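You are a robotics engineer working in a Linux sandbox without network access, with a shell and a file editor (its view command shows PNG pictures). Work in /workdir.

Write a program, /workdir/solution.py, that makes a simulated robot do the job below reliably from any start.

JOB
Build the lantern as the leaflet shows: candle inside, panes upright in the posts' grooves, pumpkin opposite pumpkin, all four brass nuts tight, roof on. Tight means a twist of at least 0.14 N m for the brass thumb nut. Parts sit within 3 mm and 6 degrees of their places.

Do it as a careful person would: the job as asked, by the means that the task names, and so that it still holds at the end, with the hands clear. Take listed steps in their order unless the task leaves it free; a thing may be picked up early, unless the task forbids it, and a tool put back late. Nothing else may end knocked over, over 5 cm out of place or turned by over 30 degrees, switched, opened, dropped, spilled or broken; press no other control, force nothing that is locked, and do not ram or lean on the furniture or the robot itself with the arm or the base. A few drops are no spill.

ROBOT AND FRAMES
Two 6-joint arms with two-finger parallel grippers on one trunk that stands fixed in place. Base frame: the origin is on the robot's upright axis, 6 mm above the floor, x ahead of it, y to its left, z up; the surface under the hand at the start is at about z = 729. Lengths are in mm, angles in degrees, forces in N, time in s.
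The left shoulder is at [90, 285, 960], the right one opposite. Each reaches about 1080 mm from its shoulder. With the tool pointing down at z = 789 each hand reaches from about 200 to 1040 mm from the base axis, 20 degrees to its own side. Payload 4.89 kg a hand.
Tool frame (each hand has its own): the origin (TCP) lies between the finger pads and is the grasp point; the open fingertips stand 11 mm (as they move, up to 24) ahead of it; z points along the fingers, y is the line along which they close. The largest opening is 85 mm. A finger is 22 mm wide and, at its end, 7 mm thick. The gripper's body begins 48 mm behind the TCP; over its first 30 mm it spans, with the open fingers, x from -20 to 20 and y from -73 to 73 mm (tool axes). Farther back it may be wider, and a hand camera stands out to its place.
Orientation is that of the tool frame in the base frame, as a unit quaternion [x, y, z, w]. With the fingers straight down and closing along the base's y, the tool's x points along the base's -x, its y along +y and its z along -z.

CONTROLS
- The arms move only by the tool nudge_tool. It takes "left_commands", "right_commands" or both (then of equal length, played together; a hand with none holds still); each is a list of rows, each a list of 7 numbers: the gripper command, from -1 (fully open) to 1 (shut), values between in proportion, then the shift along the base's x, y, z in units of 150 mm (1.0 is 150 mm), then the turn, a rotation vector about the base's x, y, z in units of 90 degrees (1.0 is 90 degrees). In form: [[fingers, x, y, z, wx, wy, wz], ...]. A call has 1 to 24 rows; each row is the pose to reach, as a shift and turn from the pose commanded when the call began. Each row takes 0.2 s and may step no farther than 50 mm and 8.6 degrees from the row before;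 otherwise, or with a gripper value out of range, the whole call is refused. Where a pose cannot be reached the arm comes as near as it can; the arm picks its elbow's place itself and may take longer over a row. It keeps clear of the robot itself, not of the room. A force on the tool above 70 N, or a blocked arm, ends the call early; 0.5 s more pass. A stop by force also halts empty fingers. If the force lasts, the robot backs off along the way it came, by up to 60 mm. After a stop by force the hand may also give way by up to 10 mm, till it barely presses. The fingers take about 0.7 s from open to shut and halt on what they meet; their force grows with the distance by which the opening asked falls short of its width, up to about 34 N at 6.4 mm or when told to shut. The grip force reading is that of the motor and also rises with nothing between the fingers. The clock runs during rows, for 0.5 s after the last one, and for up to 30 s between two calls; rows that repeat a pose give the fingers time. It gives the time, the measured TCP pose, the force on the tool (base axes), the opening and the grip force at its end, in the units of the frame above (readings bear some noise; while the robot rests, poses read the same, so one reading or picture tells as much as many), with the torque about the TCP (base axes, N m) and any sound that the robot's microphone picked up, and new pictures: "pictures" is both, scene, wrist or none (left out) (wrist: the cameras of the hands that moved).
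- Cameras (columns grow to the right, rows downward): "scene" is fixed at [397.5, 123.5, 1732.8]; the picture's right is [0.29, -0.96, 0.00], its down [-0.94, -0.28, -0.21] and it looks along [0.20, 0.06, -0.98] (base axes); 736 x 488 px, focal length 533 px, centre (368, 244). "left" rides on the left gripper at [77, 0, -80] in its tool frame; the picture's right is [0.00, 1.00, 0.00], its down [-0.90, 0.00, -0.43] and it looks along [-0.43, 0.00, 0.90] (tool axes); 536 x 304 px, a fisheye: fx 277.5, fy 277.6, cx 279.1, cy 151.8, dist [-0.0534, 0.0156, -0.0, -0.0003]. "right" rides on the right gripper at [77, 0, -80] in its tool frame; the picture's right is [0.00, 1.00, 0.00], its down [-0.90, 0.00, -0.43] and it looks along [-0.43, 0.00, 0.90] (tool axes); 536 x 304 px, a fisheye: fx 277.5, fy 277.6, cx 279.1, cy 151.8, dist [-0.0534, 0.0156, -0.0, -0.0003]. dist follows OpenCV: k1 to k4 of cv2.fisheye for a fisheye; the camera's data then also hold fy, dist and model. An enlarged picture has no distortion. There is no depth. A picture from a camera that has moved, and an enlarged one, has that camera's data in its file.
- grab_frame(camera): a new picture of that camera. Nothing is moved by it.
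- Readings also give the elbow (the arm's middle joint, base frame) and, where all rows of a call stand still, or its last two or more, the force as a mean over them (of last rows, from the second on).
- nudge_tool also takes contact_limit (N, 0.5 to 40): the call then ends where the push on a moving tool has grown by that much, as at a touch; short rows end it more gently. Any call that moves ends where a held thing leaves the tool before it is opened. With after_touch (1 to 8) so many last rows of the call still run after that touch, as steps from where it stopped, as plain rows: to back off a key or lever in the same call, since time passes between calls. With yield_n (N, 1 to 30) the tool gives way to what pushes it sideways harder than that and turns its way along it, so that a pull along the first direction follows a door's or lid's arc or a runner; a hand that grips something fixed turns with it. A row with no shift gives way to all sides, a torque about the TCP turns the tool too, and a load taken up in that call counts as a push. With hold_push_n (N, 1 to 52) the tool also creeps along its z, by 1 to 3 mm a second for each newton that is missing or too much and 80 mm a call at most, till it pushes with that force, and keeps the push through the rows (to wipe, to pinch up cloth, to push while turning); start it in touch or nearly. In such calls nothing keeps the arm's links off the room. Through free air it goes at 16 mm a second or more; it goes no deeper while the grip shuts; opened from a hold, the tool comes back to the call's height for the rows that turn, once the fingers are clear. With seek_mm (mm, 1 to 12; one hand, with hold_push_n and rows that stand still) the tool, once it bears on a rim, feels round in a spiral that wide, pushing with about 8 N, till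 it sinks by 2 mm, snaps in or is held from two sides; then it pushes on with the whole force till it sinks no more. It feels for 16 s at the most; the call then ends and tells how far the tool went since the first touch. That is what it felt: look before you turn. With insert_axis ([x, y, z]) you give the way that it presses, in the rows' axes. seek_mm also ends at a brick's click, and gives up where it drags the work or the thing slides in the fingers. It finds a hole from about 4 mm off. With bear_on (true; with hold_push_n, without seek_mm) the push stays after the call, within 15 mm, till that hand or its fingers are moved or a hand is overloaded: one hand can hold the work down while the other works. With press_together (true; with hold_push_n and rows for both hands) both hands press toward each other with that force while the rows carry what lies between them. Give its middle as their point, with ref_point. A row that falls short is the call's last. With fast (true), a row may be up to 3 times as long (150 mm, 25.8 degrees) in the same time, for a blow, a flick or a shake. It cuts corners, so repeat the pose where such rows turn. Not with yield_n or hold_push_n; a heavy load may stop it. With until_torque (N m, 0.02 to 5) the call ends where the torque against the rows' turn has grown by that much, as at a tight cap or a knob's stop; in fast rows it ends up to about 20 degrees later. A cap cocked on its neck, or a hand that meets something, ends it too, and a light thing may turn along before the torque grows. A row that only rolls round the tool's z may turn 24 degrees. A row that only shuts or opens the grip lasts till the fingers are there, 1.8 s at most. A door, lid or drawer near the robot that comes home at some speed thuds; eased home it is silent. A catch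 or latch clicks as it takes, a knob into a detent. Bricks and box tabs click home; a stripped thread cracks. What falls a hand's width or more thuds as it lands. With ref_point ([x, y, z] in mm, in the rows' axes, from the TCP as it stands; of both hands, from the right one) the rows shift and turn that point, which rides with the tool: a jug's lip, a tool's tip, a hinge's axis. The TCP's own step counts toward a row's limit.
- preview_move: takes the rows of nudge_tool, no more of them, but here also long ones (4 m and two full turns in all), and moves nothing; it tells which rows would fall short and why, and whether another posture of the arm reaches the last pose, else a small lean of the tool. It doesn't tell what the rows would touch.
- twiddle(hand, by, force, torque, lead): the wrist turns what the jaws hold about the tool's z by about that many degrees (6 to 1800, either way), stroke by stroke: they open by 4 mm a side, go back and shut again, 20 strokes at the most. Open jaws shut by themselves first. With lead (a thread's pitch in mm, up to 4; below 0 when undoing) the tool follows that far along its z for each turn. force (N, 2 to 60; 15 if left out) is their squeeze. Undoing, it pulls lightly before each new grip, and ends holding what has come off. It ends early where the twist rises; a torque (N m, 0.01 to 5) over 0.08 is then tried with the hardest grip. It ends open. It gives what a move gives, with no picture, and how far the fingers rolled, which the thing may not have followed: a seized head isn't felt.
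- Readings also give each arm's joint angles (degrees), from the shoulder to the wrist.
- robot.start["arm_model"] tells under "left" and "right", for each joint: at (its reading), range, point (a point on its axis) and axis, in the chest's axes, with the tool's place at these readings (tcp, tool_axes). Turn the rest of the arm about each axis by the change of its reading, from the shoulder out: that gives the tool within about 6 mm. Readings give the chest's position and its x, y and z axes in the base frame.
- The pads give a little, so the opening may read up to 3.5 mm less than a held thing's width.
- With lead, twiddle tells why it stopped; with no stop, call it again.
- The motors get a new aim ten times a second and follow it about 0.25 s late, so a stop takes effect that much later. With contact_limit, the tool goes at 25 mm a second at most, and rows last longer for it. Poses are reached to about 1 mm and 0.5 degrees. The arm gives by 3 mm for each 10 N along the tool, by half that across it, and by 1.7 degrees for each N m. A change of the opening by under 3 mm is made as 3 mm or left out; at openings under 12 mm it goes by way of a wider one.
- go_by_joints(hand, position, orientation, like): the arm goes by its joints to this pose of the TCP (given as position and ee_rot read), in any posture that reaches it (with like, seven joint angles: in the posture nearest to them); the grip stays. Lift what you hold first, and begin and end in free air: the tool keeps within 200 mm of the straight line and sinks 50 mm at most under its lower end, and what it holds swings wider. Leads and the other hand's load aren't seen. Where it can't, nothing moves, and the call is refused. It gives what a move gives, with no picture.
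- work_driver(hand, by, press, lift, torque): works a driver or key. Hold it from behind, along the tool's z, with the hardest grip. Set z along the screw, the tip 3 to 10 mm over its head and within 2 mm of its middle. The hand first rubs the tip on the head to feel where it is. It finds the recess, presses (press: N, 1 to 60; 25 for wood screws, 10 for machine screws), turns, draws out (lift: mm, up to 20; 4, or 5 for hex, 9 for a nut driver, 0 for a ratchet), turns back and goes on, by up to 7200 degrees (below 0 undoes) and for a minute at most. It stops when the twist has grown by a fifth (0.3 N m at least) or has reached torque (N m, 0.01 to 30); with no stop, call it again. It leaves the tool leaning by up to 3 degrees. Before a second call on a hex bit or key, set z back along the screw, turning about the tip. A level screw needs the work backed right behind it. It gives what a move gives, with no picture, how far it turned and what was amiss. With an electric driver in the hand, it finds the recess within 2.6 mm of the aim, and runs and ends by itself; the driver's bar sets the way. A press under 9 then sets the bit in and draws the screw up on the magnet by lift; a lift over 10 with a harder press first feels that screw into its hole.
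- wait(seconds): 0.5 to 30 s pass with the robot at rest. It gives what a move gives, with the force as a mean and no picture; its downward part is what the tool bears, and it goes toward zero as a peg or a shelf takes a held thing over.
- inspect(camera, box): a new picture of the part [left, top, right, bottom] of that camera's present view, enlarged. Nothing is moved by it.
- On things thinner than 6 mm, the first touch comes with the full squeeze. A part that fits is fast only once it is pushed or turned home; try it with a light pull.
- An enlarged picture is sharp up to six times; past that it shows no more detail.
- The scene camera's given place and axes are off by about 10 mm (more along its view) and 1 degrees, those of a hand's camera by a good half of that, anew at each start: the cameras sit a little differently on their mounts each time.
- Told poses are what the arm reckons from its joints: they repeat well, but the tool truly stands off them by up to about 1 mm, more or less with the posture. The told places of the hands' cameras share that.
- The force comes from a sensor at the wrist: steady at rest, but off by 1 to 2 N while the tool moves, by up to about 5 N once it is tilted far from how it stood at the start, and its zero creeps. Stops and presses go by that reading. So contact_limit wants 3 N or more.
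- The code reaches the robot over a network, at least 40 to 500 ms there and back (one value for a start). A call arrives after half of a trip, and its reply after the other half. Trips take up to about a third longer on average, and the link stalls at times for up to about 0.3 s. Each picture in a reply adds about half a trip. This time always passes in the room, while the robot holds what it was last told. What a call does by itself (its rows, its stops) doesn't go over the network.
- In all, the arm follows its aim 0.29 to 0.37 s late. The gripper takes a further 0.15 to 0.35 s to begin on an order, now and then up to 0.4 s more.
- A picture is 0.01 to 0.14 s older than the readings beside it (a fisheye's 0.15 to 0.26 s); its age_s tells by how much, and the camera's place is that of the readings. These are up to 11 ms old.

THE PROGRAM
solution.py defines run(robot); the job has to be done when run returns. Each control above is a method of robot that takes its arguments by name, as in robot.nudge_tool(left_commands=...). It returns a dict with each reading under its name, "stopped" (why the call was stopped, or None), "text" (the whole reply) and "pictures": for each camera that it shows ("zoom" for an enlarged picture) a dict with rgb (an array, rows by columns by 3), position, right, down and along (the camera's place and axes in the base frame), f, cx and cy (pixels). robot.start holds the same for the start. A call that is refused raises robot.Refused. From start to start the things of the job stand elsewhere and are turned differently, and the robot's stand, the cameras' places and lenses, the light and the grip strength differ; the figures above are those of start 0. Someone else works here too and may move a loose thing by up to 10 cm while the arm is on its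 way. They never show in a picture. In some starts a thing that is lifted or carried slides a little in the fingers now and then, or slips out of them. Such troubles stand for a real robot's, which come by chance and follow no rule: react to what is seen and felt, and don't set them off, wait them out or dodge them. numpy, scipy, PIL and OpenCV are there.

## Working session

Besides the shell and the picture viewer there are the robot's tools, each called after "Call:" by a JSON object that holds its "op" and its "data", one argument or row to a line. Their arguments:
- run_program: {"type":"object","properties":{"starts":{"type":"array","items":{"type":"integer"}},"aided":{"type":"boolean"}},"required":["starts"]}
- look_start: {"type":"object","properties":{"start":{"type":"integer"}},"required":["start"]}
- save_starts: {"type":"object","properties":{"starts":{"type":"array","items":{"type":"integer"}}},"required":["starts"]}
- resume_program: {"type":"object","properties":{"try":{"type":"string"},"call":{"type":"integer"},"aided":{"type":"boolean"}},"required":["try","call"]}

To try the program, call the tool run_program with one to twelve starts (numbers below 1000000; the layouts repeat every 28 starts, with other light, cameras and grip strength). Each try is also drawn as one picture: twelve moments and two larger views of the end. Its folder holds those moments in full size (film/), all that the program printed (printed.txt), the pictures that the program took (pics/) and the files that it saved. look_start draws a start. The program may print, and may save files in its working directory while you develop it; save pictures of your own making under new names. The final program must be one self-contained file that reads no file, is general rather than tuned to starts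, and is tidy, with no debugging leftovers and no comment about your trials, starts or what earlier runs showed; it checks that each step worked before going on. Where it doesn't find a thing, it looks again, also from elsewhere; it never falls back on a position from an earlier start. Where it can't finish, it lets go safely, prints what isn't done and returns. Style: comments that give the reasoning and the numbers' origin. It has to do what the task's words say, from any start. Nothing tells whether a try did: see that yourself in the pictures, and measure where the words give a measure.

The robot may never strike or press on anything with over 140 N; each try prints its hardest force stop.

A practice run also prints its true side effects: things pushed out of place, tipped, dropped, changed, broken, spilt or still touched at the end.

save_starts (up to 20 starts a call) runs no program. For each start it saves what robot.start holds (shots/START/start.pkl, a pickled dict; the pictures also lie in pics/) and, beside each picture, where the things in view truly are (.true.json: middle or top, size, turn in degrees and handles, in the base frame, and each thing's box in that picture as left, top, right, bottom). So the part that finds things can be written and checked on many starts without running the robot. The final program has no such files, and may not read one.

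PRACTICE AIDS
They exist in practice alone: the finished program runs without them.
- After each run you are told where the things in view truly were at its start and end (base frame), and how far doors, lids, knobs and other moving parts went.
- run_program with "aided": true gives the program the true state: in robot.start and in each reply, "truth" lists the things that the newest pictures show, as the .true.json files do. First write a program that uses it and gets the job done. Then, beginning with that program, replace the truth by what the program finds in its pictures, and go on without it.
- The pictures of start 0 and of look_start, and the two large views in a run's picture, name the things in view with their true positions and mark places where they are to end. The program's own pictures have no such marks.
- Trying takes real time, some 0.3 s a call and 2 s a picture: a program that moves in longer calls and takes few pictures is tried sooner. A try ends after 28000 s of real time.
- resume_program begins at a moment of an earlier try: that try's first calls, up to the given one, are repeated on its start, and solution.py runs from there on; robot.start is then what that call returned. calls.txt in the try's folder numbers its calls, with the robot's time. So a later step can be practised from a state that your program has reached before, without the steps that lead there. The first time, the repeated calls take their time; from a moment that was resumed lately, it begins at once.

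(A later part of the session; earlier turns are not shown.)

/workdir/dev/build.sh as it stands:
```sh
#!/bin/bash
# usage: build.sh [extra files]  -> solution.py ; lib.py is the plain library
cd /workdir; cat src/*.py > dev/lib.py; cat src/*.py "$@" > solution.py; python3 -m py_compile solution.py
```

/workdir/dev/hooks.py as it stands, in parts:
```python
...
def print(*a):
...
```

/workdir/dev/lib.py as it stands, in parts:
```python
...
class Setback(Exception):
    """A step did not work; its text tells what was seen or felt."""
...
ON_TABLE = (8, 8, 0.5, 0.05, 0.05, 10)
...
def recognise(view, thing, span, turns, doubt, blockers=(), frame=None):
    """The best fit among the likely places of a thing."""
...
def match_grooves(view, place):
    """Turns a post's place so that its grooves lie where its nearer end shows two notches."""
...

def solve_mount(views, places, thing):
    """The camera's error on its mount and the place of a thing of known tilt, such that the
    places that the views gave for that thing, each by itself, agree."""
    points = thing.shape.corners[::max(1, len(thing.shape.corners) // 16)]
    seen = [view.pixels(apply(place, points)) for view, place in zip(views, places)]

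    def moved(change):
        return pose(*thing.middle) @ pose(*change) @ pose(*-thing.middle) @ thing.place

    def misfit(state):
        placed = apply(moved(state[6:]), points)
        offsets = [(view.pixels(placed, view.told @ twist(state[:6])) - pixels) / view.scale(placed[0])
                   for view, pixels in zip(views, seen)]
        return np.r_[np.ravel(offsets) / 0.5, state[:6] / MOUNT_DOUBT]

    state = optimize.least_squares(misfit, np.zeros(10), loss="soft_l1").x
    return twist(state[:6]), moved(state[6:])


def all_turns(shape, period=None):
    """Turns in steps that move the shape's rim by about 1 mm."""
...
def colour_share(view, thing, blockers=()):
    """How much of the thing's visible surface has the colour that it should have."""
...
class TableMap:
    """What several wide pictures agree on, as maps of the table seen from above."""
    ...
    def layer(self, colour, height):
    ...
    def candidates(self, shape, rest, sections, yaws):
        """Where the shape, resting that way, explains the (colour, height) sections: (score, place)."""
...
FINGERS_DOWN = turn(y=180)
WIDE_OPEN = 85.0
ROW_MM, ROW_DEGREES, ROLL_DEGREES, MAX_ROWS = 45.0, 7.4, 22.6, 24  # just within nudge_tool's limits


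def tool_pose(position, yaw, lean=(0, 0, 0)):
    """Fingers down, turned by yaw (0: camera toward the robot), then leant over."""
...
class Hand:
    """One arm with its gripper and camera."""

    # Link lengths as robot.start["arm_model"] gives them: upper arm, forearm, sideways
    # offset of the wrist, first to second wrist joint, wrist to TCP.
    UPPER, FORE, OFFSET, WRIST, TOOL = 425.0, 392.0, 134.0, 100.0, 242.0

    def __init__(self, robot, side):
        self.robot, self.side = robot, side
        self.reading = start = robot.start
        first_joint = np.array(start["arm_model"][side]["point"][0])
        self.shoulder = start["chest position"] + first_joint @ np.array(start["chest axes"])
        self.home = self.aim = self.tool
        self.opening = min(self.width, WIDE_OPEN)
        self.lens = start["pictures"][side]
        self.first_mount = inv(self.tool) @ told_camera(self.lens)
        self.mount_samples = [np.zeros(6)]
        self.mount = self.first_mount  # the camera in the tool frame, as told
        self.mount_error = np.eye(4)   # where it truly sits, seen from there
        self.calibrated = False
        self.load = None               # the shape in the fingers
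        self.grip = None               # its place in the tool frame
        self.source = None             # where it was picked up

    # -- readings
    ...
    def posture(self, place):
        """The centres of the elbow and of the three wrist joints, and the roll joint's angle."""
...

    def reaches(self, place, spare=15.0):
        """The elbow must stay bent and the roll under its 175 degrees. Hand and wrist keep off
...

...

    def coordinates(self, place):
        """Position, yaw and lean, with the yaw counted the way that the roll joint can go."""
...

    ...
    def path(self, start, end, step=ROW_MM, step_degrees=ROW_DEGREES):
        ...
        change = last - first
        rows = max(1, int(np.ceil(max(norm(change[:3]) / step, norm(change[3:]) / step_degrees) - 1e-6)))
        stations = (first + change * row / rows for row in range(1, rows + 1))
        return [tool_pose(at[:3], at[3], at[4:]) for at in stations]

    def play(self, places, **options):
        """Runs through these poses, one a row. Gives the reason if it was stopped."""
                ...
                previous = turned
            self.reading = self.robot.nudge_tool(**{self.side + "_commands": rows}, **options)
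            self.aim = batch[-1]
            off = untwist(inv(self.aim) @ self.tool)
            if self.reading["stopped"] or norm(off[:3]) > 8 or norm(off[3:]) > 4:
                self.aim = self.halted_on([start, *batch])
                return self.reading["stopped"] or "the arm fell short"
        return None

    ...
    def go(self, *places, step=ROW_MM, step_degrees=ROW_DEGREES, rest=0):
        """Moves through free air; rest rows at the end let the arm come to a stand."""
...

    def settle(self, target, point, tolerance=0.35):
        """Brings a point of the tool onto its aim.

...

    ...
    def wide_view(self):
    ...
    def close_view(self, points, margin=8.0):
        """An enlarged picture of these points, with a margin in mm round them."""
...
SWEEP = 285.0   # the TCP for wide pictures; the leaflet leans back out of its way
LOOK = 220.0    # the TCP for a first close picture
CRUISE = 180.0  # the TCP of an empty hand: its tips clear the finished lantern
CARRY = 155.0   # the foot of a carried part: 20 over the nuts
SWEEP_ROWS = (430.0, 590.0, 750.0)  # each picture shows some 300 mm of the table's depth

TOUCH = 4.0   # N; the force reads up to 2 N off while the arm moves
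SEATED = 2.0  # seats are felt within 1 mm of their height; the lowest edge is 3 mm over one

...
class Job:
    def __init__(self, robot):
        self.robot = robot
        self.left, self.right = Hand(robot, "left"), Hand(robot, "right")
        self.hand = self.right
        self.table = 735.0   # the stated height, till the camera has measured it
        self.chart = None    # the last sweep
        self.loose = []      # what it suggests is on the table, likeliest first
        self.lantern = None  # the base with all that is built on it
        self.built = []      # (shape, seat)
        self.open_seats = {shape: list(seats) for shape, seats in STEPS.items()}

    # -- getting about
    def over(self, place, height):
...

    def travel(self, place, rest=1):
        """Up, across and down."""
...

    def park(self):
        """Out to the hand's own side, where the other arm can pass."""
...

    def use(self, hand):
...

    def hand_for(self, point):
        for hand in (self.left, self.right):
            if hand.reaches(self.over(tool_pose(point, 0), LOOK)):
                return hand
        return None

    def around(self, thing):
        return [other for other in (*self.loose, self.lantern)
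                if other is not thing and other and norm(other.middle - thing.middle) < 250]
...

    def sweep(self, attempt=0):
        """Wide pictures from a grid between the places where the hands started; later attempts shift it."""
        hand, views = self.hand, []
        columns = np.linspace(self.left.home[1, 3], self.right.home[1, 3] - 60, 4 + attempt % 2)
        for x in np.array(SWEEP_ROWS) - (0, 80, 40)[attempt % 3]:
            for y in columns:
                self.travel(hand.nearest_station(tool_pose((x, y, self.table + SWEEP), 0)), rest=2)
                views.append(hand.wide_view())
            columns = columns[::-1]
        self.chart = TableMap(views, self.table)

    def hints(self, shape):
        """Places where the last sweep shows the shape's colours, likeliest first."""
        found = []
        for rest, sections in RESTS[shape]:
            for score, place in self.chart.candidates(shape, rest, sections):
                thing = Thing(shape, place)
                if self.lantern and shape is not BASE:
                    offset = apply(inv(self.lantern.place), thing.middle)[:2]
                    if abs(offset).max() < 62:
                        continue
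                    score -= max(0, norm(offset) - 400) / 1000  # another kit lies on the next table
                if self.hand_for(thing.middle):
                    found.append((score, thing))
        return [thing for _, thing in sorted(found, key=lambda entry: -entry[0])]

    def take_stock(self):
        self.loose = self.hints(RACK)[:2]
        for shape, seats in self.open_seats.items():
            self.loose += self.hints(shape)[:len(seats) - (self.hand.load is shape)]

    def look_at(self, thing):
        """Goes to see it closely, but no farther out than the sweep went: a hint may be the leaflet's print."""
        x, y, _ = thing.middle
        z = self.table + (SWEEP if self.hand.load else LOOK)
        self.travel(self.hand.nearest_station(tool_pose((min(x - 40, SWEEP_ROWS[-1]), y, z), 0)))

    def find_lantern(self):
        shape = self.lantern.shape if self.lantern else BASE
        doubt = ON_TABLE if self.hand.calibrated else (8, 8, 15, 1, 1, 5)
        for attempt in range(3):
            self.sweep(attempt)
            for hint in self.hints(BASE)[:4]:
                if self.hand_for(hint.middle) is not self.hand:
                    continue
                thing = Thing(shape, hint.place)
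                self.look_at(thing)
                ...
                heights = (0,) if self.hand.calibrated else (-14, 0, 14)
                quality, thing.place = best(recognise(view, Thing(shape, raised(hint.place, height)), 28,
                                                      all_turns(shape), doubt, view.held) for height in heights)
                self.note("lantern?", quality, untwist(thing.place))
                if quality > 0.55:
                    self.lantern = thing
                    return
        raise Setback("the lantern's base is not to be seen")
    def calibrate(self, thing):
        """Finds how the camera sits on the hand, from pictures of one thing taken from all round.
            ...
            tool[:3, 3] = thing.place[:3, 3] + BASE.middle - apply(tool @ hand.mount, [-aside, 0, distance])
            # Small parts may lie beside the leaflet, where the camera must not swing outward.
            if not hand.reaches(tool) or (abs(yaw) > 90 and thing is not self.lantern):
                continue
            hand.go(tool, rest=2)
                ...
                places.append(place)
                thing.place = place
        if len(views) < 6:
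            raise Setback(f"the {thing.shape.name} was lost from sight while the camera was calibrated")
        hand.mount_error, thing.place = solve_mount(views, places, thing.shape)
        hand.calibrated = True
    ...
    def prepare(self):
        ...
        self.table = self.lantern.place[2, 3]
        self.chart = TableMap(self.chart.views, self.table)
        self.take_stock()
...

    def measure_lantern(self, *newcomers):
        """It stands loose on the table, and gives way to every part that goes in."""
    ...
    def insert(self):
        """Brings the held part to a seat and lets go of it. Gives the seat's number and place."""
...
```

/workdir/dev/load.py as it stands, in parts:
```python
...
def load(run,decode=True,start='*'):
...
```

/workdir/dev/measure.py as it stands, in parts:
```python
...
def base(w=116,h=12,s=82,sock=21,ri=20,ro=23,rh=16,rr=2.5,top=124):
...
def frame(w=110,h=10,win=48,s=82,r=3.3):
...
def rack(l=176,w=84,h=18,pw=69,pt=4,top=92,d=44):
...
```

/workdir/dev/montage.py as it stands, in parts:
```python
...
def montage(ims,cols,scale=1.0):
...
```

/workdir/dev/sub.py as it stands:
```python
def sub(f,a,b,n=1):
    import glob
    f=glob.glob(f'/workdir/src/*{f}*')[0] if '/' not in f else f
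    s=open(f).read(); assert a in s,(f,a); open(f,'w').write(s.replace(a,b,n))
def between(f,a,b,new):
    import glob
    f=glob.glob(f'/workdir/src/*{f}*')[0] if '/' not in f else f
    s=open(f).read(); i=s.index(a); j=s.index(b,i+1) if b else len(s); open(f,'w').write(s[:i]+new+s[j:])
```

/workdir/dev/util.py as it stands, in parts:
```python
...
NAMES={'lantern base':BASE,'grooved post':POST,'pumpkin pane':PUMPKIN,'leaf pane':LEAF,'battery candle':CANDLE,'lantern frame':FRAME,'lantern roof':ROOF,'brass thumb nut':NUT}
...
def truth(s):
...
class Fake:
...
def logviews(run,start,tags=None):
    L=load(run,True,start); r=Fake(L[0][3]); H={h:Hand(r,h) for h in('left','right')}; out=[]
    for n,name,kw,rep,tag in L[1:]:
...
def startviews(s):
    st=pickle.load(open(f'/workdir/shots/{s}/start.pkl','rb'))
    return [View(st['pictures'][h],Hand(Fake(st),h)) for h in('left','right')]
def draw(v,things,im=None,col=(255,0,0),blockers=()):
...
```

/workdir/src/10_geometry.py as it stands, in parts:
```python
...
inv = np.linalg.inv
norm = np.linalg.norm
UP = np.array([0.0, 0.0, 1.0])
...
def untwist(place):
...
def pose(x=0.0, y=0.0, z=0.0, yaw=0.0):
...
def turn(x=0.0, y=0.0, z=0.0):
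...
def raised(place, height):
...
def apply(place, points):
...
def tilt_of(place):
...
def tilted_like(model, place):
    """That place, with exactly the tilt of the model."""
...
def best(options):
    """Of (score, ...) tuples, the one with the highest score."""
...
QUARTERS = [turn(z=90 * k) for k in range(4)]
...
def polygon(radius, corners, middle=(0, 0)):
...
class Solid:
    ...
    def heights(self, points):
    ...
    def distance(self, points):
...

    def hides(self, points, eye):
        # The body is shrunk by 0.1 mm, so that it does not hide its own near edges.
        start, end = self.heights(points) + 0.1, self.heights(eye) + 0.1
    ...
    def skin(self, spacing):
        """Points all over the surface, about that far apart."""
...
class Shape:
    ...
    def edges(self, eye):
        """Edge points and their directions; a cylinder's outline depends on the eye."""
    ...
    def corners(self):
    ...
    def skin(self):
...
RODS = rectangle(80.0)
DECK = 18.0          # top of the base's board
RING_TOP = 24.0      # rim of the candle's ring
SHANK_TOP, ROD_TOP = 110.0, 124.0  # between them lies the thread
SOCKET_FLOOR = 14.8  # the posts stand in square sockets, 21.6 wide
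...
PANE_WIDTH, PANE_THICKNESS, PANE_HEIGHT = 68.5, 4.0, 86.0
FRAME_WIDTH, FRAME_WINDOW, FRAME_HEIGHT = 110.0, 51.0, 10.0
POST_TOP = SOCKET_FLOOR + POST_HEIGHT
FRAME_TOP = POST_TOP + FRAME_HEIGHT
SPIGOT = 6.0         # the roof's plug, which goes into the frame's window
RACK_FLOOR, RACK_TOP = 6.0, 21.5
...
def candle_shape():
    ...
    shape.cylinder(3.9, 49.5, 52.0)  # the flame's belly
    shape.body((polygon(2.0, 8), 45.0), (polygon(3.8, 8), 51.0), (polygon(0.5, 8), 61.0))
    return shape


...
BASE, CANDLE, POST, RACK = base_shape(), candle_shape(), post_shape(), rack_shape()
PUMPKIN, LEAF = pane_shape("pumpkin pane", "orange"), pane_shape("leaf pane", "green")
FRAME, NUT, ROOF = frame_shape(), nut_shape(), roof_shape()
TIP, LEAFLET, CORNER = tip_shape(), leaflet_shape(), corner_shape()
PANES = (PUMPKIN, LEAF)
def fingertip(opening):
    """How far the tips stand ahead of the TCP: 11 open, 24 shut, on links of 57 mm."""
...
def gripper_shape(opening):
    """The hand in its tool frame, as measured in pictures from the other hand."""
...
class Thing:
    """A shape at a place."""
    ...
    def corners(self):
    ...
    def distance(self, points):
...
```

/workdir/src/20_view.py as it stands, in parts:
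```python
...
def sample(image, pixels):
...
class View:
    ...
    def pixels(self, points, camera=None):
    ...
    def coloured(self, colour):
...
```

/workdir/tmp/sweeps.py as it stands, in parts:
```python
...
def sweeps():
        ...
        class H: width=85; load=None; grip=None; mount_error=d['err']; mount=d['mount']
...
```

View /workdir/tmp/m1.png

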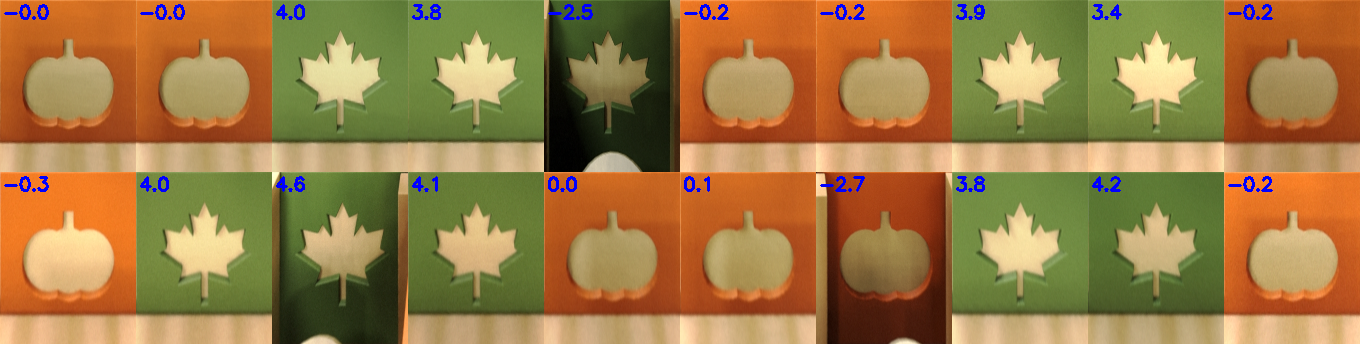

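```bash
cd /workdir && cat > src/35_kit.py <<'E'
# ---------------------------------------------------------------- the kit

# The leaflet's steps, each with its parts' seats on the base.
STEPS = {
    CANDLE: [pose(z=DECK)],
    POST: [quarter @ pose(*RODS[2], SOCKET_FLOOR) for quarter in QUARTERS],
    PUMPKIN: [quarter @ pose(0, RODS[2, 1], DECK) for quarter in QUARTERS[0::2]],
    LEAF: [quarter @ pose(0, RODS[2, 1], DECK) for quarter in QUARTERS[1::2]],
    FRAME: [pose(z=POST_TOP)],
    NUT: [quarter @ pose(*RODS[2], FRAME_TOP) for quarter in QUARTERS],
    ROOF: [pose(z=FRAME_TOP - SPIGOT)],
}

# The heights over its seat at which a part meets an edge on its way in.
CATCHES = {
    CANDLE: [RING_TOP - DECK],
    POST: [edge - SOCKET_FLOOR for edge in (ROD_TOP, SHANK_TOP, DECK)],
    **{pane: [POST_TOP - DECK] for pane in PANES},
    FRAME: [ROD_TOP - POST_TOP],
    NUT: [ROD_TOP - FRAME_TOP],
    ROOF: [SPIGOT],
}

PITCH = 0.8         # M5
THREAD_START = 4.8  # a nut drops over the rod's tip and meets the thread this far over its seat
TIGHT = 0.14        # N m, as the job asks


def tipped(shape, tilt, spin=0):
    """The shape turned by spin and then tipped toward x, touching the table, its middle over the origin."""
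    place = turn(y=tilt) @ turn(z=spin)
    return pose(*-apply(place, shape.middle)[:2], -apply(place, shape.corners)[:, 2].min()) @ place


# The ways in which a thing can rest: as it is laid out, and once it has fallen. Those that
# wide pictures can tell apart come with the colours of their sections at some heights.
RESTS = {
    BASE: [(pose(), [("walnut", 15)])],
    RACK: [(pose(), [("pine", 18)])],
    CANDLE: [(pose(), [("cream", 36), ("amber", 51)]), (tipped(CANDLE, 90), [("cream", 28)])],
    POST: [(pose(), [("pine", 45), ("pine", 80)]), (tipped(POST, 90), [("pine", 14)]), (tipped(POST, 90, 180), [])],
    **{pane: [(pose(z=RACK_FLOOR), [(pane.colour, 82)]), (tipped(pane, 90, 90), [(pane.colour, 3)]), (pose(), [])]
       for pane in PANES},
    FRAME: [(pose(), [("walnut", 7)])],
    NUT: [(pose(), [("brass", 10)])] + [(tipped(NUT, tilt), []) for tilt in (90, 126.5, 180)],
    ROOF: [(pose(), [("black", 7.5)])],
}


class Grasp:
    """A place of the tool in a part's frame.

    With the part resting that way, the pads close on a point of it and reach down to tips over
    the table; the hand faces yaw and leans about the line along which they close.
    """

    def __init__(self, rest, width, tips, point, yaw, lean):
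        self.width, self.opening = width, width + 11.0
        height = tips + 11.0 * abs(np.sin(np.radians(lean)))  # a leaning pad dips with one corner
        self.place = inv(rest) @ pose(*point, height, yaw) @ turn(y=180 + lean) @ pose(z=-fingertip(width))
        self.straight = tilt_of(self.place) > 179


def pinches(width, tips, yaws=(0, 180), points=((0, 0),), rest=None):
    leans = (0, -15, 15, -30, 30) if rest is None else (0, -22, 22, -37, 37, -45, 45, -53, 53)
    return [Grasp(pose() if rest is None else rest, width, tips, point, yaw, lean)
            for lean, point, yaw in itertools.product(leans, points, yaws)]


BAR = (FRAME_WIDTH + FRAME_WINDOW) / 4
GRASPS = {
    CANDLE: pinches(38.0, 16.0, range(0, 360, 15)) + pinches(38.0, 5.0, rest=tipped(CANDLE, 90)),
    POST: pinches(20.0, 58.0, range(0, 360, 90)) + pinches(20.0, 1.5, points=[(-16, 0), (16, 0)], rest=tipped(POST, 90)),
    # A pane that lies flat offers only its edges.
    **{pane: pinches(PANE_THICKNESS, 56.0) + pinches(PANE_WIDTH, 0.3, points=[(12, 0)], rest=tipped(pane, 90, 90))
       for pane in PANES},
    # The frame is wider than the jaws open, so one finger goes into its window.
    FRAME: pinches(29.5, 1.8, (0, 180), [(0, -BAR), (0, BAR)]) + pinches(29.5, 1.8, (90, 270), [(-BAR, 0), (BAR, 0)]),
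    NUT: sum((pinches(19.6, 1.2, rest=rest) for rest, _ in RESTS[NUT][1:]), pinches(19.6, 3.5, range(0, 360, 45))),
    ROOF: pinches(17.0, 24.5, range(0, 360, 15)),
}

# A part that cannot go straight to its seat is set down again first. One grip turns it by a
# right angle at the most, but a nut or the candle tips onto its foot from 20 degrees by itself.
# A post is the same either way up.
STANDS = {shape: [pose()] for shape in STEPS}
STANDS[CANDLE].append(tipped(CANDLE, 12))
STANDS[NUT].append(tipped(NUT, 18))
STANDS[POST].append(tipped(POST, 180))


def equivalents(shape, place):
    return [place @ turn(z=angle) for angle in range(0, 360, shape.period or 15)]


E
cat > tmp/edit2.py <<'E'
from sub import sub, between
sub('25_','''def solve_mount''','''def match_motif(view, pane):
    """Turns a fallen pane's place so that its picture is the right way up: the pumpkin is
    broad below the pane's middle, the leaf above it."""
    spots = np.array([[(x, 0, 25.5 if pane.shape is PUMPKIN else 55.0) for x in (-8, -6, 6, 8)]])
    places = [pane.place, pane.place @ pose(z=PANE_HEIGHT) @ turn(y=180)]
    paint = view.coloured(pane.shape.colour)
    return min(places, key=lambda place: sample(paint, view.pixels(apply(place, spots))).mean())


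def solve_mount''')
sub('30_','''    def __init__(self, robot, side):
        self.robot, self.side = robot, side
''','''    def __init__(self, robot, side, corner):
        self.robot, self.side, self.corner = robot, side, corner
''')
sub('30_','''        self.source = None             # where it was picked up
''','''        self.grasp = None              # how it was meant to be held
        self.source = None             # where it was picked up
''')
between('30_','    def reaches(self','    def coordinates','''    def reaches(self, place, spare=0.0, opening=WIDE_OPEN):
        """The elbow must stay bent and the roll under its 175 degrees. Hand and wrist keep off the
        trunk, leaflet and walls, and the elbow out of the room behind, which no camera sees."""
        (elbow, *wrist), roll = self.posture(place)
        body = Thing(gripper_shape(round(opening)), place)
        return (norm(wrist[0] - self.shoulder) < self.UPPER + self.FORE - 8 - spare and abs(roll) < 165
                and min(place[0, 3], wrist[2][0]) > 290 and elbow[0] > -140
                and self.corner.distance(wrist).min() > self.GIRTH + spare
                and self.corner.distance(body.skin[::2]).min() > spare)

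    def clearance(self, place, opening, points):
        """The least distance between these points and the hand or wrist at that place."""
        wrist = self.posture(place)[0][1:]
        near = points[norm(points - apply(place, -70 * UP), axis=1) < 150]
        return min(Thing(gripper_shape(round(opening)), place).distance(near).min(initial=np.inf),
                   norm(points[::8, None] - wrist, axis=2).min(initial=np.inf) - self.GIRTH)

    def nearest_station(self, place):
        """That pose, drawn toward the middle of the arm's range till it is in reach."""
        middle = self.shoulder[:2] * [1, 0.6] + [480, 0]
        for share in np.arange(0, 1, 0.02):
            station = pose(*share * (middle - place[:2, 3])) @ place
            if self.reaches(station, spare=20):
                break
        return station

''')
sub('30_','''    UPPER, FORE, OFFSET, WRIST, TOOL = 425.0, 392.0, 134.0, 100.0, 242.0
''','''    UPPER, FORE, OFFSET, WRIST, TOOL = 425.0, 392.0, 134.0, 100.0, 242.0
    GIRTH = 62.0  # how far a wrist joint's housing reaches from its centre
''')
sub('30_','''        rows = max(1, int(np.ceil(max(norm(change[:3]) / step, norm(change[3:]) / step_degrees) - 1e-6)))
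''','''        rows = int(np.ceil(max(norm(change[:3]) / step, norm(change[3:]) / step_degrees) - 1e-6))
''')
sub('30_','''            self.reading = self.robot.nudge_tool(**{self.side + "_commands": rows}, **options)
''','''            try:
                self.reading = self.robot.nudge_tool(**{self.side + "_commands": rows}, **options)
            except self.robot.Refused as refusal:
                raise Setback(f"a move was refused: {refusal}") from None
''')
sub('30_','''    def settle(self''','''    def feel(self, place):
        """Moves slowly; tells whether it touched something on the way."""
        return bool(self.play(self.path(self.aim, place, step=10), contact_limit=TOUCH))

    def settle(self''')
sub('30_','''WIDE_OPEN = 85.0
''','''WIDE_OPEN = 85.0
TOUCH = 4.0  # N; the force reads up to 2 N off while the arm moves
''')

# ---- job
between('40_','SWEEP_ROWS =','SEATED','''# Places on the table are reckoned from the middle of the leaflet's foot.
SWEEP_ROWS = (-380.0, -220.0, -60.0)  # each picture shows some 300 mm of the table's depth
SWEEP_WIDTH = 540.0
NEXT_TABLE = -410.0  # to the right of that lies someone else's kit

MAX_LEAN = 56.0  # any more, and the wrist comes down to the table
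''')
sub('40_','SEATED = 2.0  #','SEATED = 2.0     #')
sub('40_','''        self.left, self.right = Hand(robot, "left"), Hand(robot, "right")
        self.hand = self.right
        self.table = 735.0   # the stated height, till the camera has measured it
''','''        self.table = 735.0   # the stated height, till the camera has measured it
        # Till the leaflet is seen, the arms go no farther left than they started, nor to full stretch.
        self.corner = Thing(CORNER, pose(800, robot.start["left_position"][1] - SWEEP_WIDTH / 2, self.table))
        self.left, self.right = Hand(robot, "left", self.corner), Hand(robot, "right", self.corner)
        self.hand = self.right
''')
sub('40_','''        self.built = []      # (shape, seat)
''','''        self.built = []      # (shape, seat)
        self.tried = []      # where the hand has reached for a part
''')
between('40_','    def travel(','    def park','''    def aloft(self, thing):
        """The thing's place, raised to the height at which it is carried."""
        return raised(thing.place, self.table + CARRY - thing.corners[:, 2].min())

    def from_leaflet(self, points):
        return apply(inv(self.corner.place), points)

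    def travel(self, place, rest=1):
        """Up, across and down; parts may lie beside the leaflet, so the way leads round its front."""
        hand = self.hand
        height = max(CRUISE, hand.aim[2, 3] - self.table, place[2, 3] - self.table)
        ends = [self.over(end, height) for end in (hand.aim, place)]
        detour = [pose(*-self.corner.place[:2, 0] * max(0, self.from_leaflet(end[:3, 3])[0] + 20)) @ end for end in ends]
        hand.go(ends[0], *detour, ends[1], place, step=30 if hand.load else ROW_MM, rest=rest)

''')
between('40_','    def hand_for','    def around','''    def hand_for(self, point):
        """The hand that reaches straight down there, else the nearer one, which will have to lean."""
        for hand in (self.left, self.right):
            if hand.reaches(self.over(tool_pose(point, 0), LOOK)):
                return hand
        return min((self.left, self.right), key=lambda hand: norm(point - hand.shoulder))

''')
between('40_','    def sweep(','    def find_lantern','''    def sweep(self, attempt=0):
        """Wide pictures from a grid over the table; later attempts shift it."""
        hand, views = self.hand, []
        shift = np.array([(0, 0, SWEEP), (-80, 0, SWEEP), (-40, -120, SWEEP)][attempt % 3])
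        columns = np.linspace(SWEEP_WIDTH / 2, -SWEEP_WIDTH / 2, 4 + attempt % 2)
        for x in SWEEP_ROWS:
            for y in columns:
                self.travel(hand.nearest_station(tool_pose(apply(self.corner.place, shift + (x, y, 0)), 0)), rest=2)
                views.append(hand.wide_view())
            columns = columns[::-1]
        self.chart = TableMap(views, self.table)

    def find_leaflet(self):
        score, place = best([(0.0, None), *self.chart.candidates(LEAFLET, pose(), [("print", 37), ("print", 101)],
                                                                 np.arange(-25, 26))])
        self.note("leaflet", score, untwist(place))
        if score > 0.45:  # one column off, it would match by about 0.35
            self.corner.place = place
        return score > 0.45

    def hints(self, shape):
        """Places where the last sweep shows the shape's colours, likeliest first."""
        found = []
        for rest, sections in RESTS[shape]:
            for score, place in self.chart.candidates(shape, rest, sections, np.arange(0, 180, 7.5)) if sections else ():
                thing = Thing(shape, place)
                on_lantern = self.lantern and abs(apply(inv(self.lantern.place), thing.middle)[:2]).max() < 62
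                if self.corner.distance(thing.middle) > 0 and (shape is BASE or not on_lantern):
                    found.append((score - max(0, NEXT_TABLE - self.from_leaflet(thing.middle)[1]) / 400, thing))
        hints = []
        for _, thing in sorted(found, key=lambda entry: -entry[0]):
            if all(norm((thing.middle - other.middle)[:2]) > 20 for other in hints):
                hints.append(thing)
        return hints

    def take_stock(self):
        self.loose = self.hints(RACK)[:1]
        for shape, seats in self.open_seats.items():
            self.loose += self.hints(shape)[:len(seats) - (self.hand.load is shape)]

    def survey(self, attempt=0):
        self.use(self.left)
        self.sweep(attempt)
        self.take_stock()

    def look_at(self, thing, offset=(-40, 0, 0)):
        station = self.over(tool_pose(thing.middle + offset, 0), SWEEP if self.hand.load else LOOK)
        self.travel(self.hand.nearest_station(station))

''')
sub('40_','''            self.sweep(attempt)
            for hint in self.hints(BASE)[:4]:
                if self.hand_for(hint.middle) is not self.hand:
                    continue
''','''            self.sweep(attempt)
            self.find_leaflet()
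            for hint in self.hints(BASE)[:4]:
''')
sub('40_','''                quality, thing.place = best(recognise(view, Thing(shape, raised(hint.place, height)), 28,
                                                      all_turns(shape), doubt, view.held) for height in heights)
                self.note("lantern?", quality, untwist(thing.place))
                if quality > 0.55:
                    self.lantern = thing
''','''                quality, place = best(recognise(view, Thing(shape, raised(hint.place, height)), 28,
                                                all_turns(shape), doubt, view.held) for height in heights)
                self.note("lantern?", quality, untwist(place))
                if quality > (0.45 if self.built else 0.55):
                    self.lantern = Thing(shape, tilted_like(pose(), place))
''')
sub('40_','''            # Small parts may lie beside the leaflet, where the camera must not swing outward.
            if not hand.reaches(tool) or (abs(yaw) > 90 and thing is not self.lantern):
''','''            if not hand.reaches(tool, spare=15):
''')
sub('40_','''                thing.place = place
        if len(views) < 6''','''                thing.place = tilted_like(thing.place, place)
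        if len(views) < 6''')
sub('40_','solve_mount(views, places, thing.shape)','solve_mount(views, places, thing)')
between('40_','        self.chart = TableMap(self.chart.views','    def measure_lantern','''        self.sweep()
        self.find_leaflet()
        self.take_stock()

    def confirm(self, thing):
        """Looks closely whether a hint is that part, and measures where and how it rests."""
        self.use(self.hand_for(thing.middle))
        span, doubt = (14, ON_TABLE) if self.hand.calibrated else (26, (8, 8, 15, 1, 1, 5))
        self.look_at(thing)
        view, blockers = self.hand.close_view(thing.corners, span + 6), self.blockers(thing)
        quality, place = recognise_rest(view, thing, self.table, span, doubt, blockers)
        share = colour_share(view, Thing(thing.shape, place), blockers)
        self.note(thing.shape.name + "?", quality, share, untwist(place), tilt_of(place))
        if quality < 0.55 or share < 0.35:
            return False
        thing.place = place
        if not self.hand.calibrated:
            self.calibrate(thing)
            return self.confirm(thing)
        return True

    def find(self, shape):
        def ease(thing):  # one close neighbour leaves a way to grip it, two may not
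            gaps = sorted([norm(other.middle - thing.middle) for other in self.around(thing)] + [70, 70])
            return min(70, gaps[1]) + 50 * thing.upright - 60 * sum(norm(thing.middle - at) < 20 for at in self.tried)

        for attempt in range(4):
            known = sorted((thing for thing in self.loose if thing.shape is shape), key=ease, reverse=True)
            if attempt == 0:
                hints = known[:1]  # if that one is gone, others may have moved too
            else:
                hints = known + self.hints(shape)[len(known):len(known) + 2 * attempt]
            for thing in hints:
                confirmed = self.confirm(thing)
                self.loose = [thing] * confirmed + [other for other in self.loose if other is not thing]
                if confirmed:
                    return thing
            if attempt < 3:
                self.survey(attempt)
        raise Setback(f"no {shape.name} is to be seen")

''')
open('/workdir/src/35_kit.py','a').write('''def recognise_rest(view, thing, table, span, doubt, blockers):
    """The best fit of a part among those ways of resting that suit the height of its hint."""
    shape, options = thing.shape, []
    rests = [Thing(shape, pose(*thing.middle[:2], table) @ rest) for rest, _ in RESTS[shape]]
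    misfits = np.array([abs(rest.middle[2] - thing.middle[2]) for rest in rests])
    for rest in itertools.compress(rests, misfits < misfits.min() + 3):
        turns = all_turns(shape, shape.period if rest.upright else 360)
        quality, place = recognise(view, rest, span, turns, doubt, blockers)
        options.append((quality, Thing(shape, tilted_like(rest.place, place))))
    quality, found = best(options)
    if shape is POST and found.upright:
        return quality, match_grooves(view, found.place)
    if shape in PANES and not found.upright:
        return quality, match_motif(view, found)
    return quality, found.place


''')
E
PYTHONPATH=dev python3 tmp/edit2.py && sed -i 's/Hand(r,h)/Hand(r,h,None)/; s/Hand(Fake(st),h)/Hand(Fake(st),h,None)/' dev/util.py && dev/build.sh && cat > tmp/hints.py <<'E'
import sys; sys.path.insert(0,'/workdir/tmp')
from sweeps import *
Job.note=lambda *a:None
def endtruth(start):
    L=load(22,False,start); seen=[]
    k=[i for i,l in enumerate(L) if l[4]=='sweep'][0]
    for l in L[k:]:
        for t in l[3].get('truth') or []:
            if t['name'] in NAMES and all(norm(np.array(t['centre'])-c)>5 for _,c,_ in seen): seen.append((NAMES[t['name']],np.array(t['centre'],float),t['tilt']))
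    return seen
def job_for(d):
    job=Job(Fake(pickle.load(open(f'/workdir/shots/{d["start"]}/start.pkl','rb')))); job.table=d['table']; job.chart=TableMap(d['views'],d['table']); job.find_leaflet(); job.lantern=Thing(BASE,d['lantern']); return job
if __name__=='__main__':
  _c=TableMap.candidates; SC={}
  def cand(M,*a):
    r=_c(M,*a)
    for s,p in r: SC[id(p)]=s
    return r
  TableMap.candidates=cand
  for d in sweeps():
    if d['k']!=int(sys.argv[1]): continue
    job=job_for(d); T=endtruth(d['start']) if d['k'] else [(t.shape,t.middle,0) for t in truth(d['start'])]; line=f"{d['start']}"
    for shape in (*STEPS,RACK):
        mine=[t for t in T if t[0] is shape]; n=len(STEPS.get(shape,[0])); H=job.hints(shape); s=''; odd=any(t[2]>3 for t in mine)
        if shape is RACK and d['k']: continue
        for k,h in enumerate(H[:n+1]):
            e=min([(norm((h.middle-c)[:2]),tl) for _,c,tl in mine]+[(999,0)]); ok=e[0]<18
            s+=f" {'u' if h.upright else 'L'}{SC[id(h.place)]:.2f}"[:2]+f"{SC[id(h.place)]:.2f}"[1:]+(f"({e[0]:.0f},t{e[1]})" if ok and (e[1]>3 or not h.upright) else '' if ok else 'X')
            if k<n and (not ok or not h.upright): odd=True
        if odd or len(H)<n: line+=f' | {shape.name.split()[0]}{s}'
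    print(line)
E
python3 tmp/hints.py 1; python3 tmp/hints.py 0
```

```text
18 | candle L.75(11,t0) L.49X | post L.82(2,t90) u.72 L.71X u.67 u.64 | nut u.78 u.76 u.73(2,t145) u.42X u.19X
19 | candle L.75(8,t0) L.53X | post L.90(1,t90) u.68 u.68 L.60X L.54X | pumpkin u.71 u.57(10,t14) u.54X
20 | candle L.90(18,t90) L.61X | post L.83(1,t90) u.70 L.70X u.67 u.67 | pumpkin u.73 u.67(4,t68) u.52X | nut u.77 u.68 u.68 u.43X u.36X
21 | candle L.77(8,t0) L.73X | post L.89(2,t90) u.71 u.71 L.68X u.63 | pumpkin u.77 L.66(1,t90) u.59X
22 | candle L.77(7,t0) L.53X | post u.73 L.68X u.68 L.65(4,t90) u.63
23 | candle L.88(16,t90) L.52X | post L.87(2,t90) u.69 u.68 L.68X u.67 | pumpkin u.74 L.60(1,t90) u.45X
24 | candle L.73(7,t0) L.50X | post L.69X L.69X u.68 u.65 L.65X
25 | candle L.77(17,t90) u.30X | post L.92(2,t90) L.71X u.70 u.62 L.59X | pumpkin u.68 u.62X L.22X | nut u.77(1,t85) u.72 u.72 u.65 u.25X
18 | candle L.77(9,t0) L.49X | post L.72X u.71 u.70 u.70 u.67
19 | candle L.75(8,t0) L.52X | post u.69 u.67 u.62 L.61X u.53 | rack u.34X u.33
20 | candle L.82(9,t0) L.65X | post u.70 u.68 L.67X u.65 u.64
21 | candle L.76(7,t0) L.71X | post u.71 u.70 L.67X u.65 u.63
22 | candle L.76(8,t0) L.52X | post u.73 u.73 u.67 L.66X u.63
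23 | candle L.76(10,t0) L.50X | post u.74 u.71 L.70X u.69 u.67
24 | candle L.73(9,t0) L.48X | post L.69X u.68 L.68X u.66 u.63
25 | candle L.72(8,t0) u.31X | post u.70 L.70X u.70 u.60 L.58X
5 | candle L.76(7,t0) L.49X | post u.75 u.72 u.71 L.67X u.64
6 | candle L.72(9,t0) L.62X | post L.68X u.67 u.65 u.64 u.63
7 | candle L.79(8,t0) L.50X | post u.71 u.70 L.64X u.63 L.63X
8 | candle L.77(6,t0) L.51X
9 | candle L.77(10,t0) L.46X | post u.74 L.74X u.72 u.70 u.69
10 | candle L.74(7,t0) L.57X | post u.71 u.68 L.68X u.64 u.63
11 | candle L.76(8,t0) u.31X | post u.72 L.70X u.69 u.69 u.65
12 | candle L.79(9,t0) u.33X | post u.70 u.69 L.67X u.61 u.57
14 | candle L.75(9,t0) L.35X | post u.72 u.67 u.67 L.66X u.66
15 | candle L.62(12,t0) u.39X
16 | candle L.55(9,t0) L.45X | post L.77X u.75 u.74 u.64 u.61
17 | candle L.75(9,t0) u.34X
1 | candle L.76(11,t0) L.41X
2 | candle L.74(9,t0) L.56X
3 | candle L.75(11,t0) L.48X | post L.71X u.70 u.68 u.67 u.66
4 | candle L.75(9,t0) L.37X | post L.75X u.74 u.69 u.67 u.66 | pumpkin u.77 u.74X u.70
0 | candle L.76(8,t0) L.56X
13 | candle L.70(10,t0) L.50X
```

```bash
cd /workdir && cat > tmp/e.py <<'E'
from sub import sub, between
sub('10_','''(polygon(0.5, 8), 61.0))
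''','''(polygon(0.5, 8), 61.0))
    shape.middle = 22.5 * UP  # of the wax
''')
sub('35_','misfits.min() + 3','misfits.min() + 4.5')
sub('35_','''RACK: [(pose(), [("pine", 18)])]''','''RACK: [(pose(), [("pine", 18), ("vivid", 18)])]''')
sub('20_','''    "grey":''','''    "vivid": ((8, 110), (0.24, 1.0), (0.15, 2.0)),
    "grey":''')
between('40_','    def hints(','    def take_stock','''    def credit(self, thing):
        """How far a hint may be trusted, from 0 to 1. The leaflet pictures all parts, and the
        rack looks like lying posts between its panes."""
        alike = [self.lantern] * (thing.shape is not BASE) + [self.rack] * (thing.shape is POST)
        if self.corner.distance(thing.corners).min() < -14 or any(other and other.covers(thing) for other in alike):
            return 0.0
        astray = max(0, NEXT_TABLE - self.from_leaflet(thing.middle)[1])
        return (1.0 if thing.upright else 0.8) / (1 + astray / 60)

    def hints(self, shape):
        """Places where the last sweep shows the shape's colours, likeliest first."""
        found = [(score * self.credit(Thing(shape, place)), Thing(shape, place))
                 for rest, sections in RESTS[shape] if sections
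                 for score, place in self.chart.candidates(shape, rest, sections, np.arange(0, 180, 7.5))]
        hints = []
        for score, thing in sorted(found, key=lambda entry: -entry[0]):
            if score > 0.1 and all(norm((thing.middle - other.middle)[:2]) > 20 for other in hints):
                hints.append(thing)
        return hints

''')
sub('40_','''        self.loose = self.hints(RACK)[:1]
''','''        self.loose = self.hints(RACK)[:1]
        self.rack = next(iter(self.loose), None)
''')
sub('40_','''        self.lantern = None  #''','''        self.rack = None     # of the panes
        self.lantern = None  #''')
sub('10_','''    def hides(self, points, eye):
        to_local''','''    def covers(self, other):
        """Whether the other thing is over this one's board."""
        return self.distance([*other.middle[:2], self.place[2, 3] + 10]) < 4

    def hides(self, points, eye):
        to_local''')
E
PYTHONPATH=dev python3 tmp/e.py; dev/build.sh; sed -i 's/{SC\[id(h.place)\]:.2f}/{SC[id(h.place)]*job.credit(h):.2f}/g; s/job.lantern=Thing(BASE,d\[.lantern.\]); return job/job.lantern=Thing(BASE,d["lantern"]); job.rack=job.hints(RACK)[0]; return job/; s/if odd or len(H)<n:/if odd or len(H)<n or shape is RACK:/' tmp/hints.py; python3 tmp/hints.py 1; python3 tmp/hints.py 0 | tr '\n' ';'
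```

```text
18 | post u.72 u.67 L.66(2,t90) u.64 L.33X | nut u.78 u.76 u.31(2,t145) u.17X u.11(3,t128)
19 | post L.72(1,t90) u.68 u.68 u.53 L.48X | pumpkin u.71 u.57(10,t14) u.21X
20 | candle L.72(9,t90) u.31X | post u.70 u.67 u.67 L.66(1,t90) u.35X | pumpkin u.73 u.67(4,t68) L.24X | nut u.77 u.68 u.68 u.23X u.20X
21 | post L.72(2,t90) u.71 u.71 u.63 L.48X | pumpkin u.77 L.53(1,t90) u.24X
22 | post u.73 u.68 u.63 L.52(4,t90) L.47X
23 | candle L.70(7,t90) L.41X | post L.70(2,t90) u.69 u.68 u.67 u.38X | pumpkin u.74 L.48(1,t90) u.45X
24
25 | candle L.62(10,t90) u.30X | post L.73(2,t90) u.70 u.62 u.51 L.47X | pumpkin u.68 u.62X L.18X | nut u.77(1,t85) u.72 u.72 u.65 u.14X
18 | rack u.55 u.21X;19 | rack u.48 u.38X;20 | rack u.60 u.24X;21 | rack u.57 u.28X;22 | rack u.59 u.22X;23 | rack u.60 u.35X;24 | rack u.52 u.36X;25 | post u.70 u.70 u.60 u.51X L.47X | rack u.57 u.34X;5 | rack u.57 u.18X;6 | rack u.59 u.31X;7 | candle L.63(2,t0) u.32X | rack u.51 u.38X;8 | rack u.62 u.23X;9 | candle L.61(5,t0) u.36X | rack u.58 u.24X;10 | rack u.64 u.26X;11 | candle L.61(2,t0) u.31X | rack u.57 u.22X;12 | rack u.51 u.18X;14 | rack u.56 u.20X;15 | candle L.49(3,t0) u.39X | rack u.59 u.20X;16 | rack u.54 u.37X;17 | rack u.61 u.26X;1 | rack u.64 u.32X;2 | rack u.62 u.25X;3 | rack u.58 u.30X;4 | rack u.61 u.35X;0 | rack u.66 u.23X;13 | rack u.60 u.22X;
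```

```bash
cd /workdir && cat > tmp/x.py <<'E'
import sys; sys.path.insert(0,'/workdir/tmp')
from hints import *
ims=[]
for d in sweeps():
    if (d['start'],d['k']) not in((19,1),(21,1),(22,1),(25,0),(25,1),(23,1)): continue
    job=job_for(d); M=job.chart
    im=np.dstack([M.layer('pine',h)*255 for h in(14,45,80)]).astype(np.uint8); im=cv2.resize(im,None,fx=4,fy=4)
    for k,h in enumerate(job.hints(POST)[:6]+[job.rack]):
        c=(h.corners[:,:2]-M.corner+2)[:,::-1].astype(np.int32); cv2.polylines(im,[cv2.convexHull(c)],True,(0,255,255))
    c=(job.rack.middle[:2]-M.corner).astype(int); ims.append(im[max(0,c[0]-230):max(0,c[0]-230)+460,c[1]-110:c[1]+330][::-1,::-1].copy())
cv2.imwrite('tmp/m1.png',montage(ims,3,.8))
E
python3 tmp/x.py; cat > tmp/odd.py <<'E'
import sys,time; sys.path.insert(0,'/workdir/tmp')
from hints import *
ims=[]
for d in sweeps():
    if not d['k']: continue
    s=d['start']; V=[v for v in logviews(22,s,['odd'])]
    if not V: continue
    job=job_for(d); job.take_stock(); V[0].hand.mount_error=d['err']
    O=[(int(l.split()[0]),l) for l in open(f'runs/022_start{s}/notes.txt') if 'ODD' in l]
    for n,l in O:
        name=l.split('ODD ')[1].split(' [')[0]; c=np.array([float(x) for x in l.split('[')[1].split(']')[0].split()]); sh=NAMES[name]
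        h=min((t for t in job.loose if t.shape is sh),key=lambda t:norm(t.middle[:2]-c[:2])); line=f'{s} {sh.name} '
        for v in [v for v in V if n<v.n<=n+8][:4]:
            t=time.time(); B=job.blockers(h); q,p=recognise_rest(v,h,d['table'],14,ON_TABLE,B); T=Thing(sh,p)
            line+=f'| q{q:.2f} c{colour_share(v,T,B):.2f} {(T.middle-c)[:2].round(1)} t{tilt_of(p):.0f} dir{np.degrees(np.arctan2(p[1,2],p[0,2])):.0f} '
            if v.n<=n+2: ims.append(draw(v,[T]))
        print(line,f'{time.time()-t:.0f}s')
cv2.imwrite('tmp/m2.png',montage(ims,7,.42))
E
python3 tmp/odd.py
```

```text
18 post | q0.77 c1.00 [-0.6 -0.2] t90 dir-167  1s
19 post | q0.90 c1.00 [ 0.6 -0.3] t90 dir101 | q0.90 c0.97 [ 0.4 -0.4] t90 dir101 | q0.98 c0.98 [ 0.6 -0.2] t90 dir-79 | q0.83 c1.00 [ 0.8 -0.3] t90 dir101  1s
19 pumpkin pane | q0.61 c0.56 [ 4.4 -9.6] t0 dir0 | q0.44 c0.45 [-11.5   0.9] t0 dir0 | q0.61 c0.29 [ 0.9 -9.1] t0 dir0 | q0.47 c0.65 [ 3.8 -2.1] t0 dir0  0s
20 post | q0.90 c1.00 [0.  0.6] t90 dir106  1s
21 post | q0.85 c0.89 [0.2 0.1] t90 dir17 | q0.85 c0.99 [0.2 0.4] t90 dir18 | q0.98 c0.96 [0.3 0.1] t90 dir-162 | q0.83 c0.97 [ 0.1 -0.2] t90 dir18  1s
21 pumpkin pane | q0.69 c0.78 [0.3 0.8] t90 dir-149 | q0.85 c0.78 [0.1 0.7] t90 dir-149 | q0.92 c0.78 [-0.3  0.8] t90 dir-149 | q0.86 c0.78 [0.3 0.7] t90 dir-149  1s
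22 post | q0.77 c1.00 [ 0.9 -0.7] t90 dir18 | q0.83 c0.94 [ 0.7 -0.9] t90 dir19 | q0.97 c0.89 [ 0.5 -0.6] t90 dir-161 | q0.89 c0.98 [ 0.8 -0.6] t90 dir19  1s
23 post | q0.79 c0.93 [-1.1  0.3] t90 dir-173 | q0.84 c0.84 [-1.1 -0.3] t90 dir8 | q0.98 c0.72 [-1.2  0.3] t90 dir8 | q0.81 c0.77 [-1.   0.9] t90 dir8  1s
23 pumpkin pane | q0.82 c0.76 [-0.9 -0.1] t90 dir174 | q0.68 c0.77 [-1.4 -0.7] t90 dir175 | q0.90 c0.78 [-1.2 -0. ] t90 dir174 | q0.66 c0.77 [-1.2  0.5] t90 dir174  1s
23 candle | q0.88 c0.89 [-2.3  8.2] t90 dir-72 | q0.71 c0.96 [-2.4  7.5] t90 dir-73 | q0.87 c0.80 [-2.6  8. ] t90 dir-72 | q0.88 c0.84 [-2.1  8.8] t90 dir-72  1s
25 post | q0.89 c0.93 [0.3 0. ] t90 dir88 | q0.86 c0.99 [ 0.2 -0.2] t90 dir-92 | q0.99 c0.85 [-0.1  0. ] t90 dir-92 | q0.85 c0.98 [ 0.2 -0.1] t90 dir-92  1s
25 pumpkin pane | q0.61 c0.22 [-19.8   6.6] t0 dir0 | q0.55 c0.00 [-19.1   6.2] t0 dir0 | q0.46 c0.87 [-20.6   6.7] t0 dir0 | q0.54 c0.00 [-19.6   6.8] t0 dir0  0s
25 candle | q0.90 c0.86 [-1.3  8.1] t90 dir-77 | q0.70 c0.94 [-1.1  7.4] t90 dir-77 | q0.78 c0.77 [-1.2  8.1] t90 dir-77 | q0.82 c0.81 [-0.7  8.2] t90 dir-77  0s
25 nut | q0.57 c0.70 [0.  1.7] t90 dir106 | q0.61 c0.84 [-0.1  0.1] t90 dir-75 | q0.73 c0.89 [0.2 0.5] t90 dir-77 | q0.62 c0.75 [0.3 0.8] t90 dir-74  2s
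```

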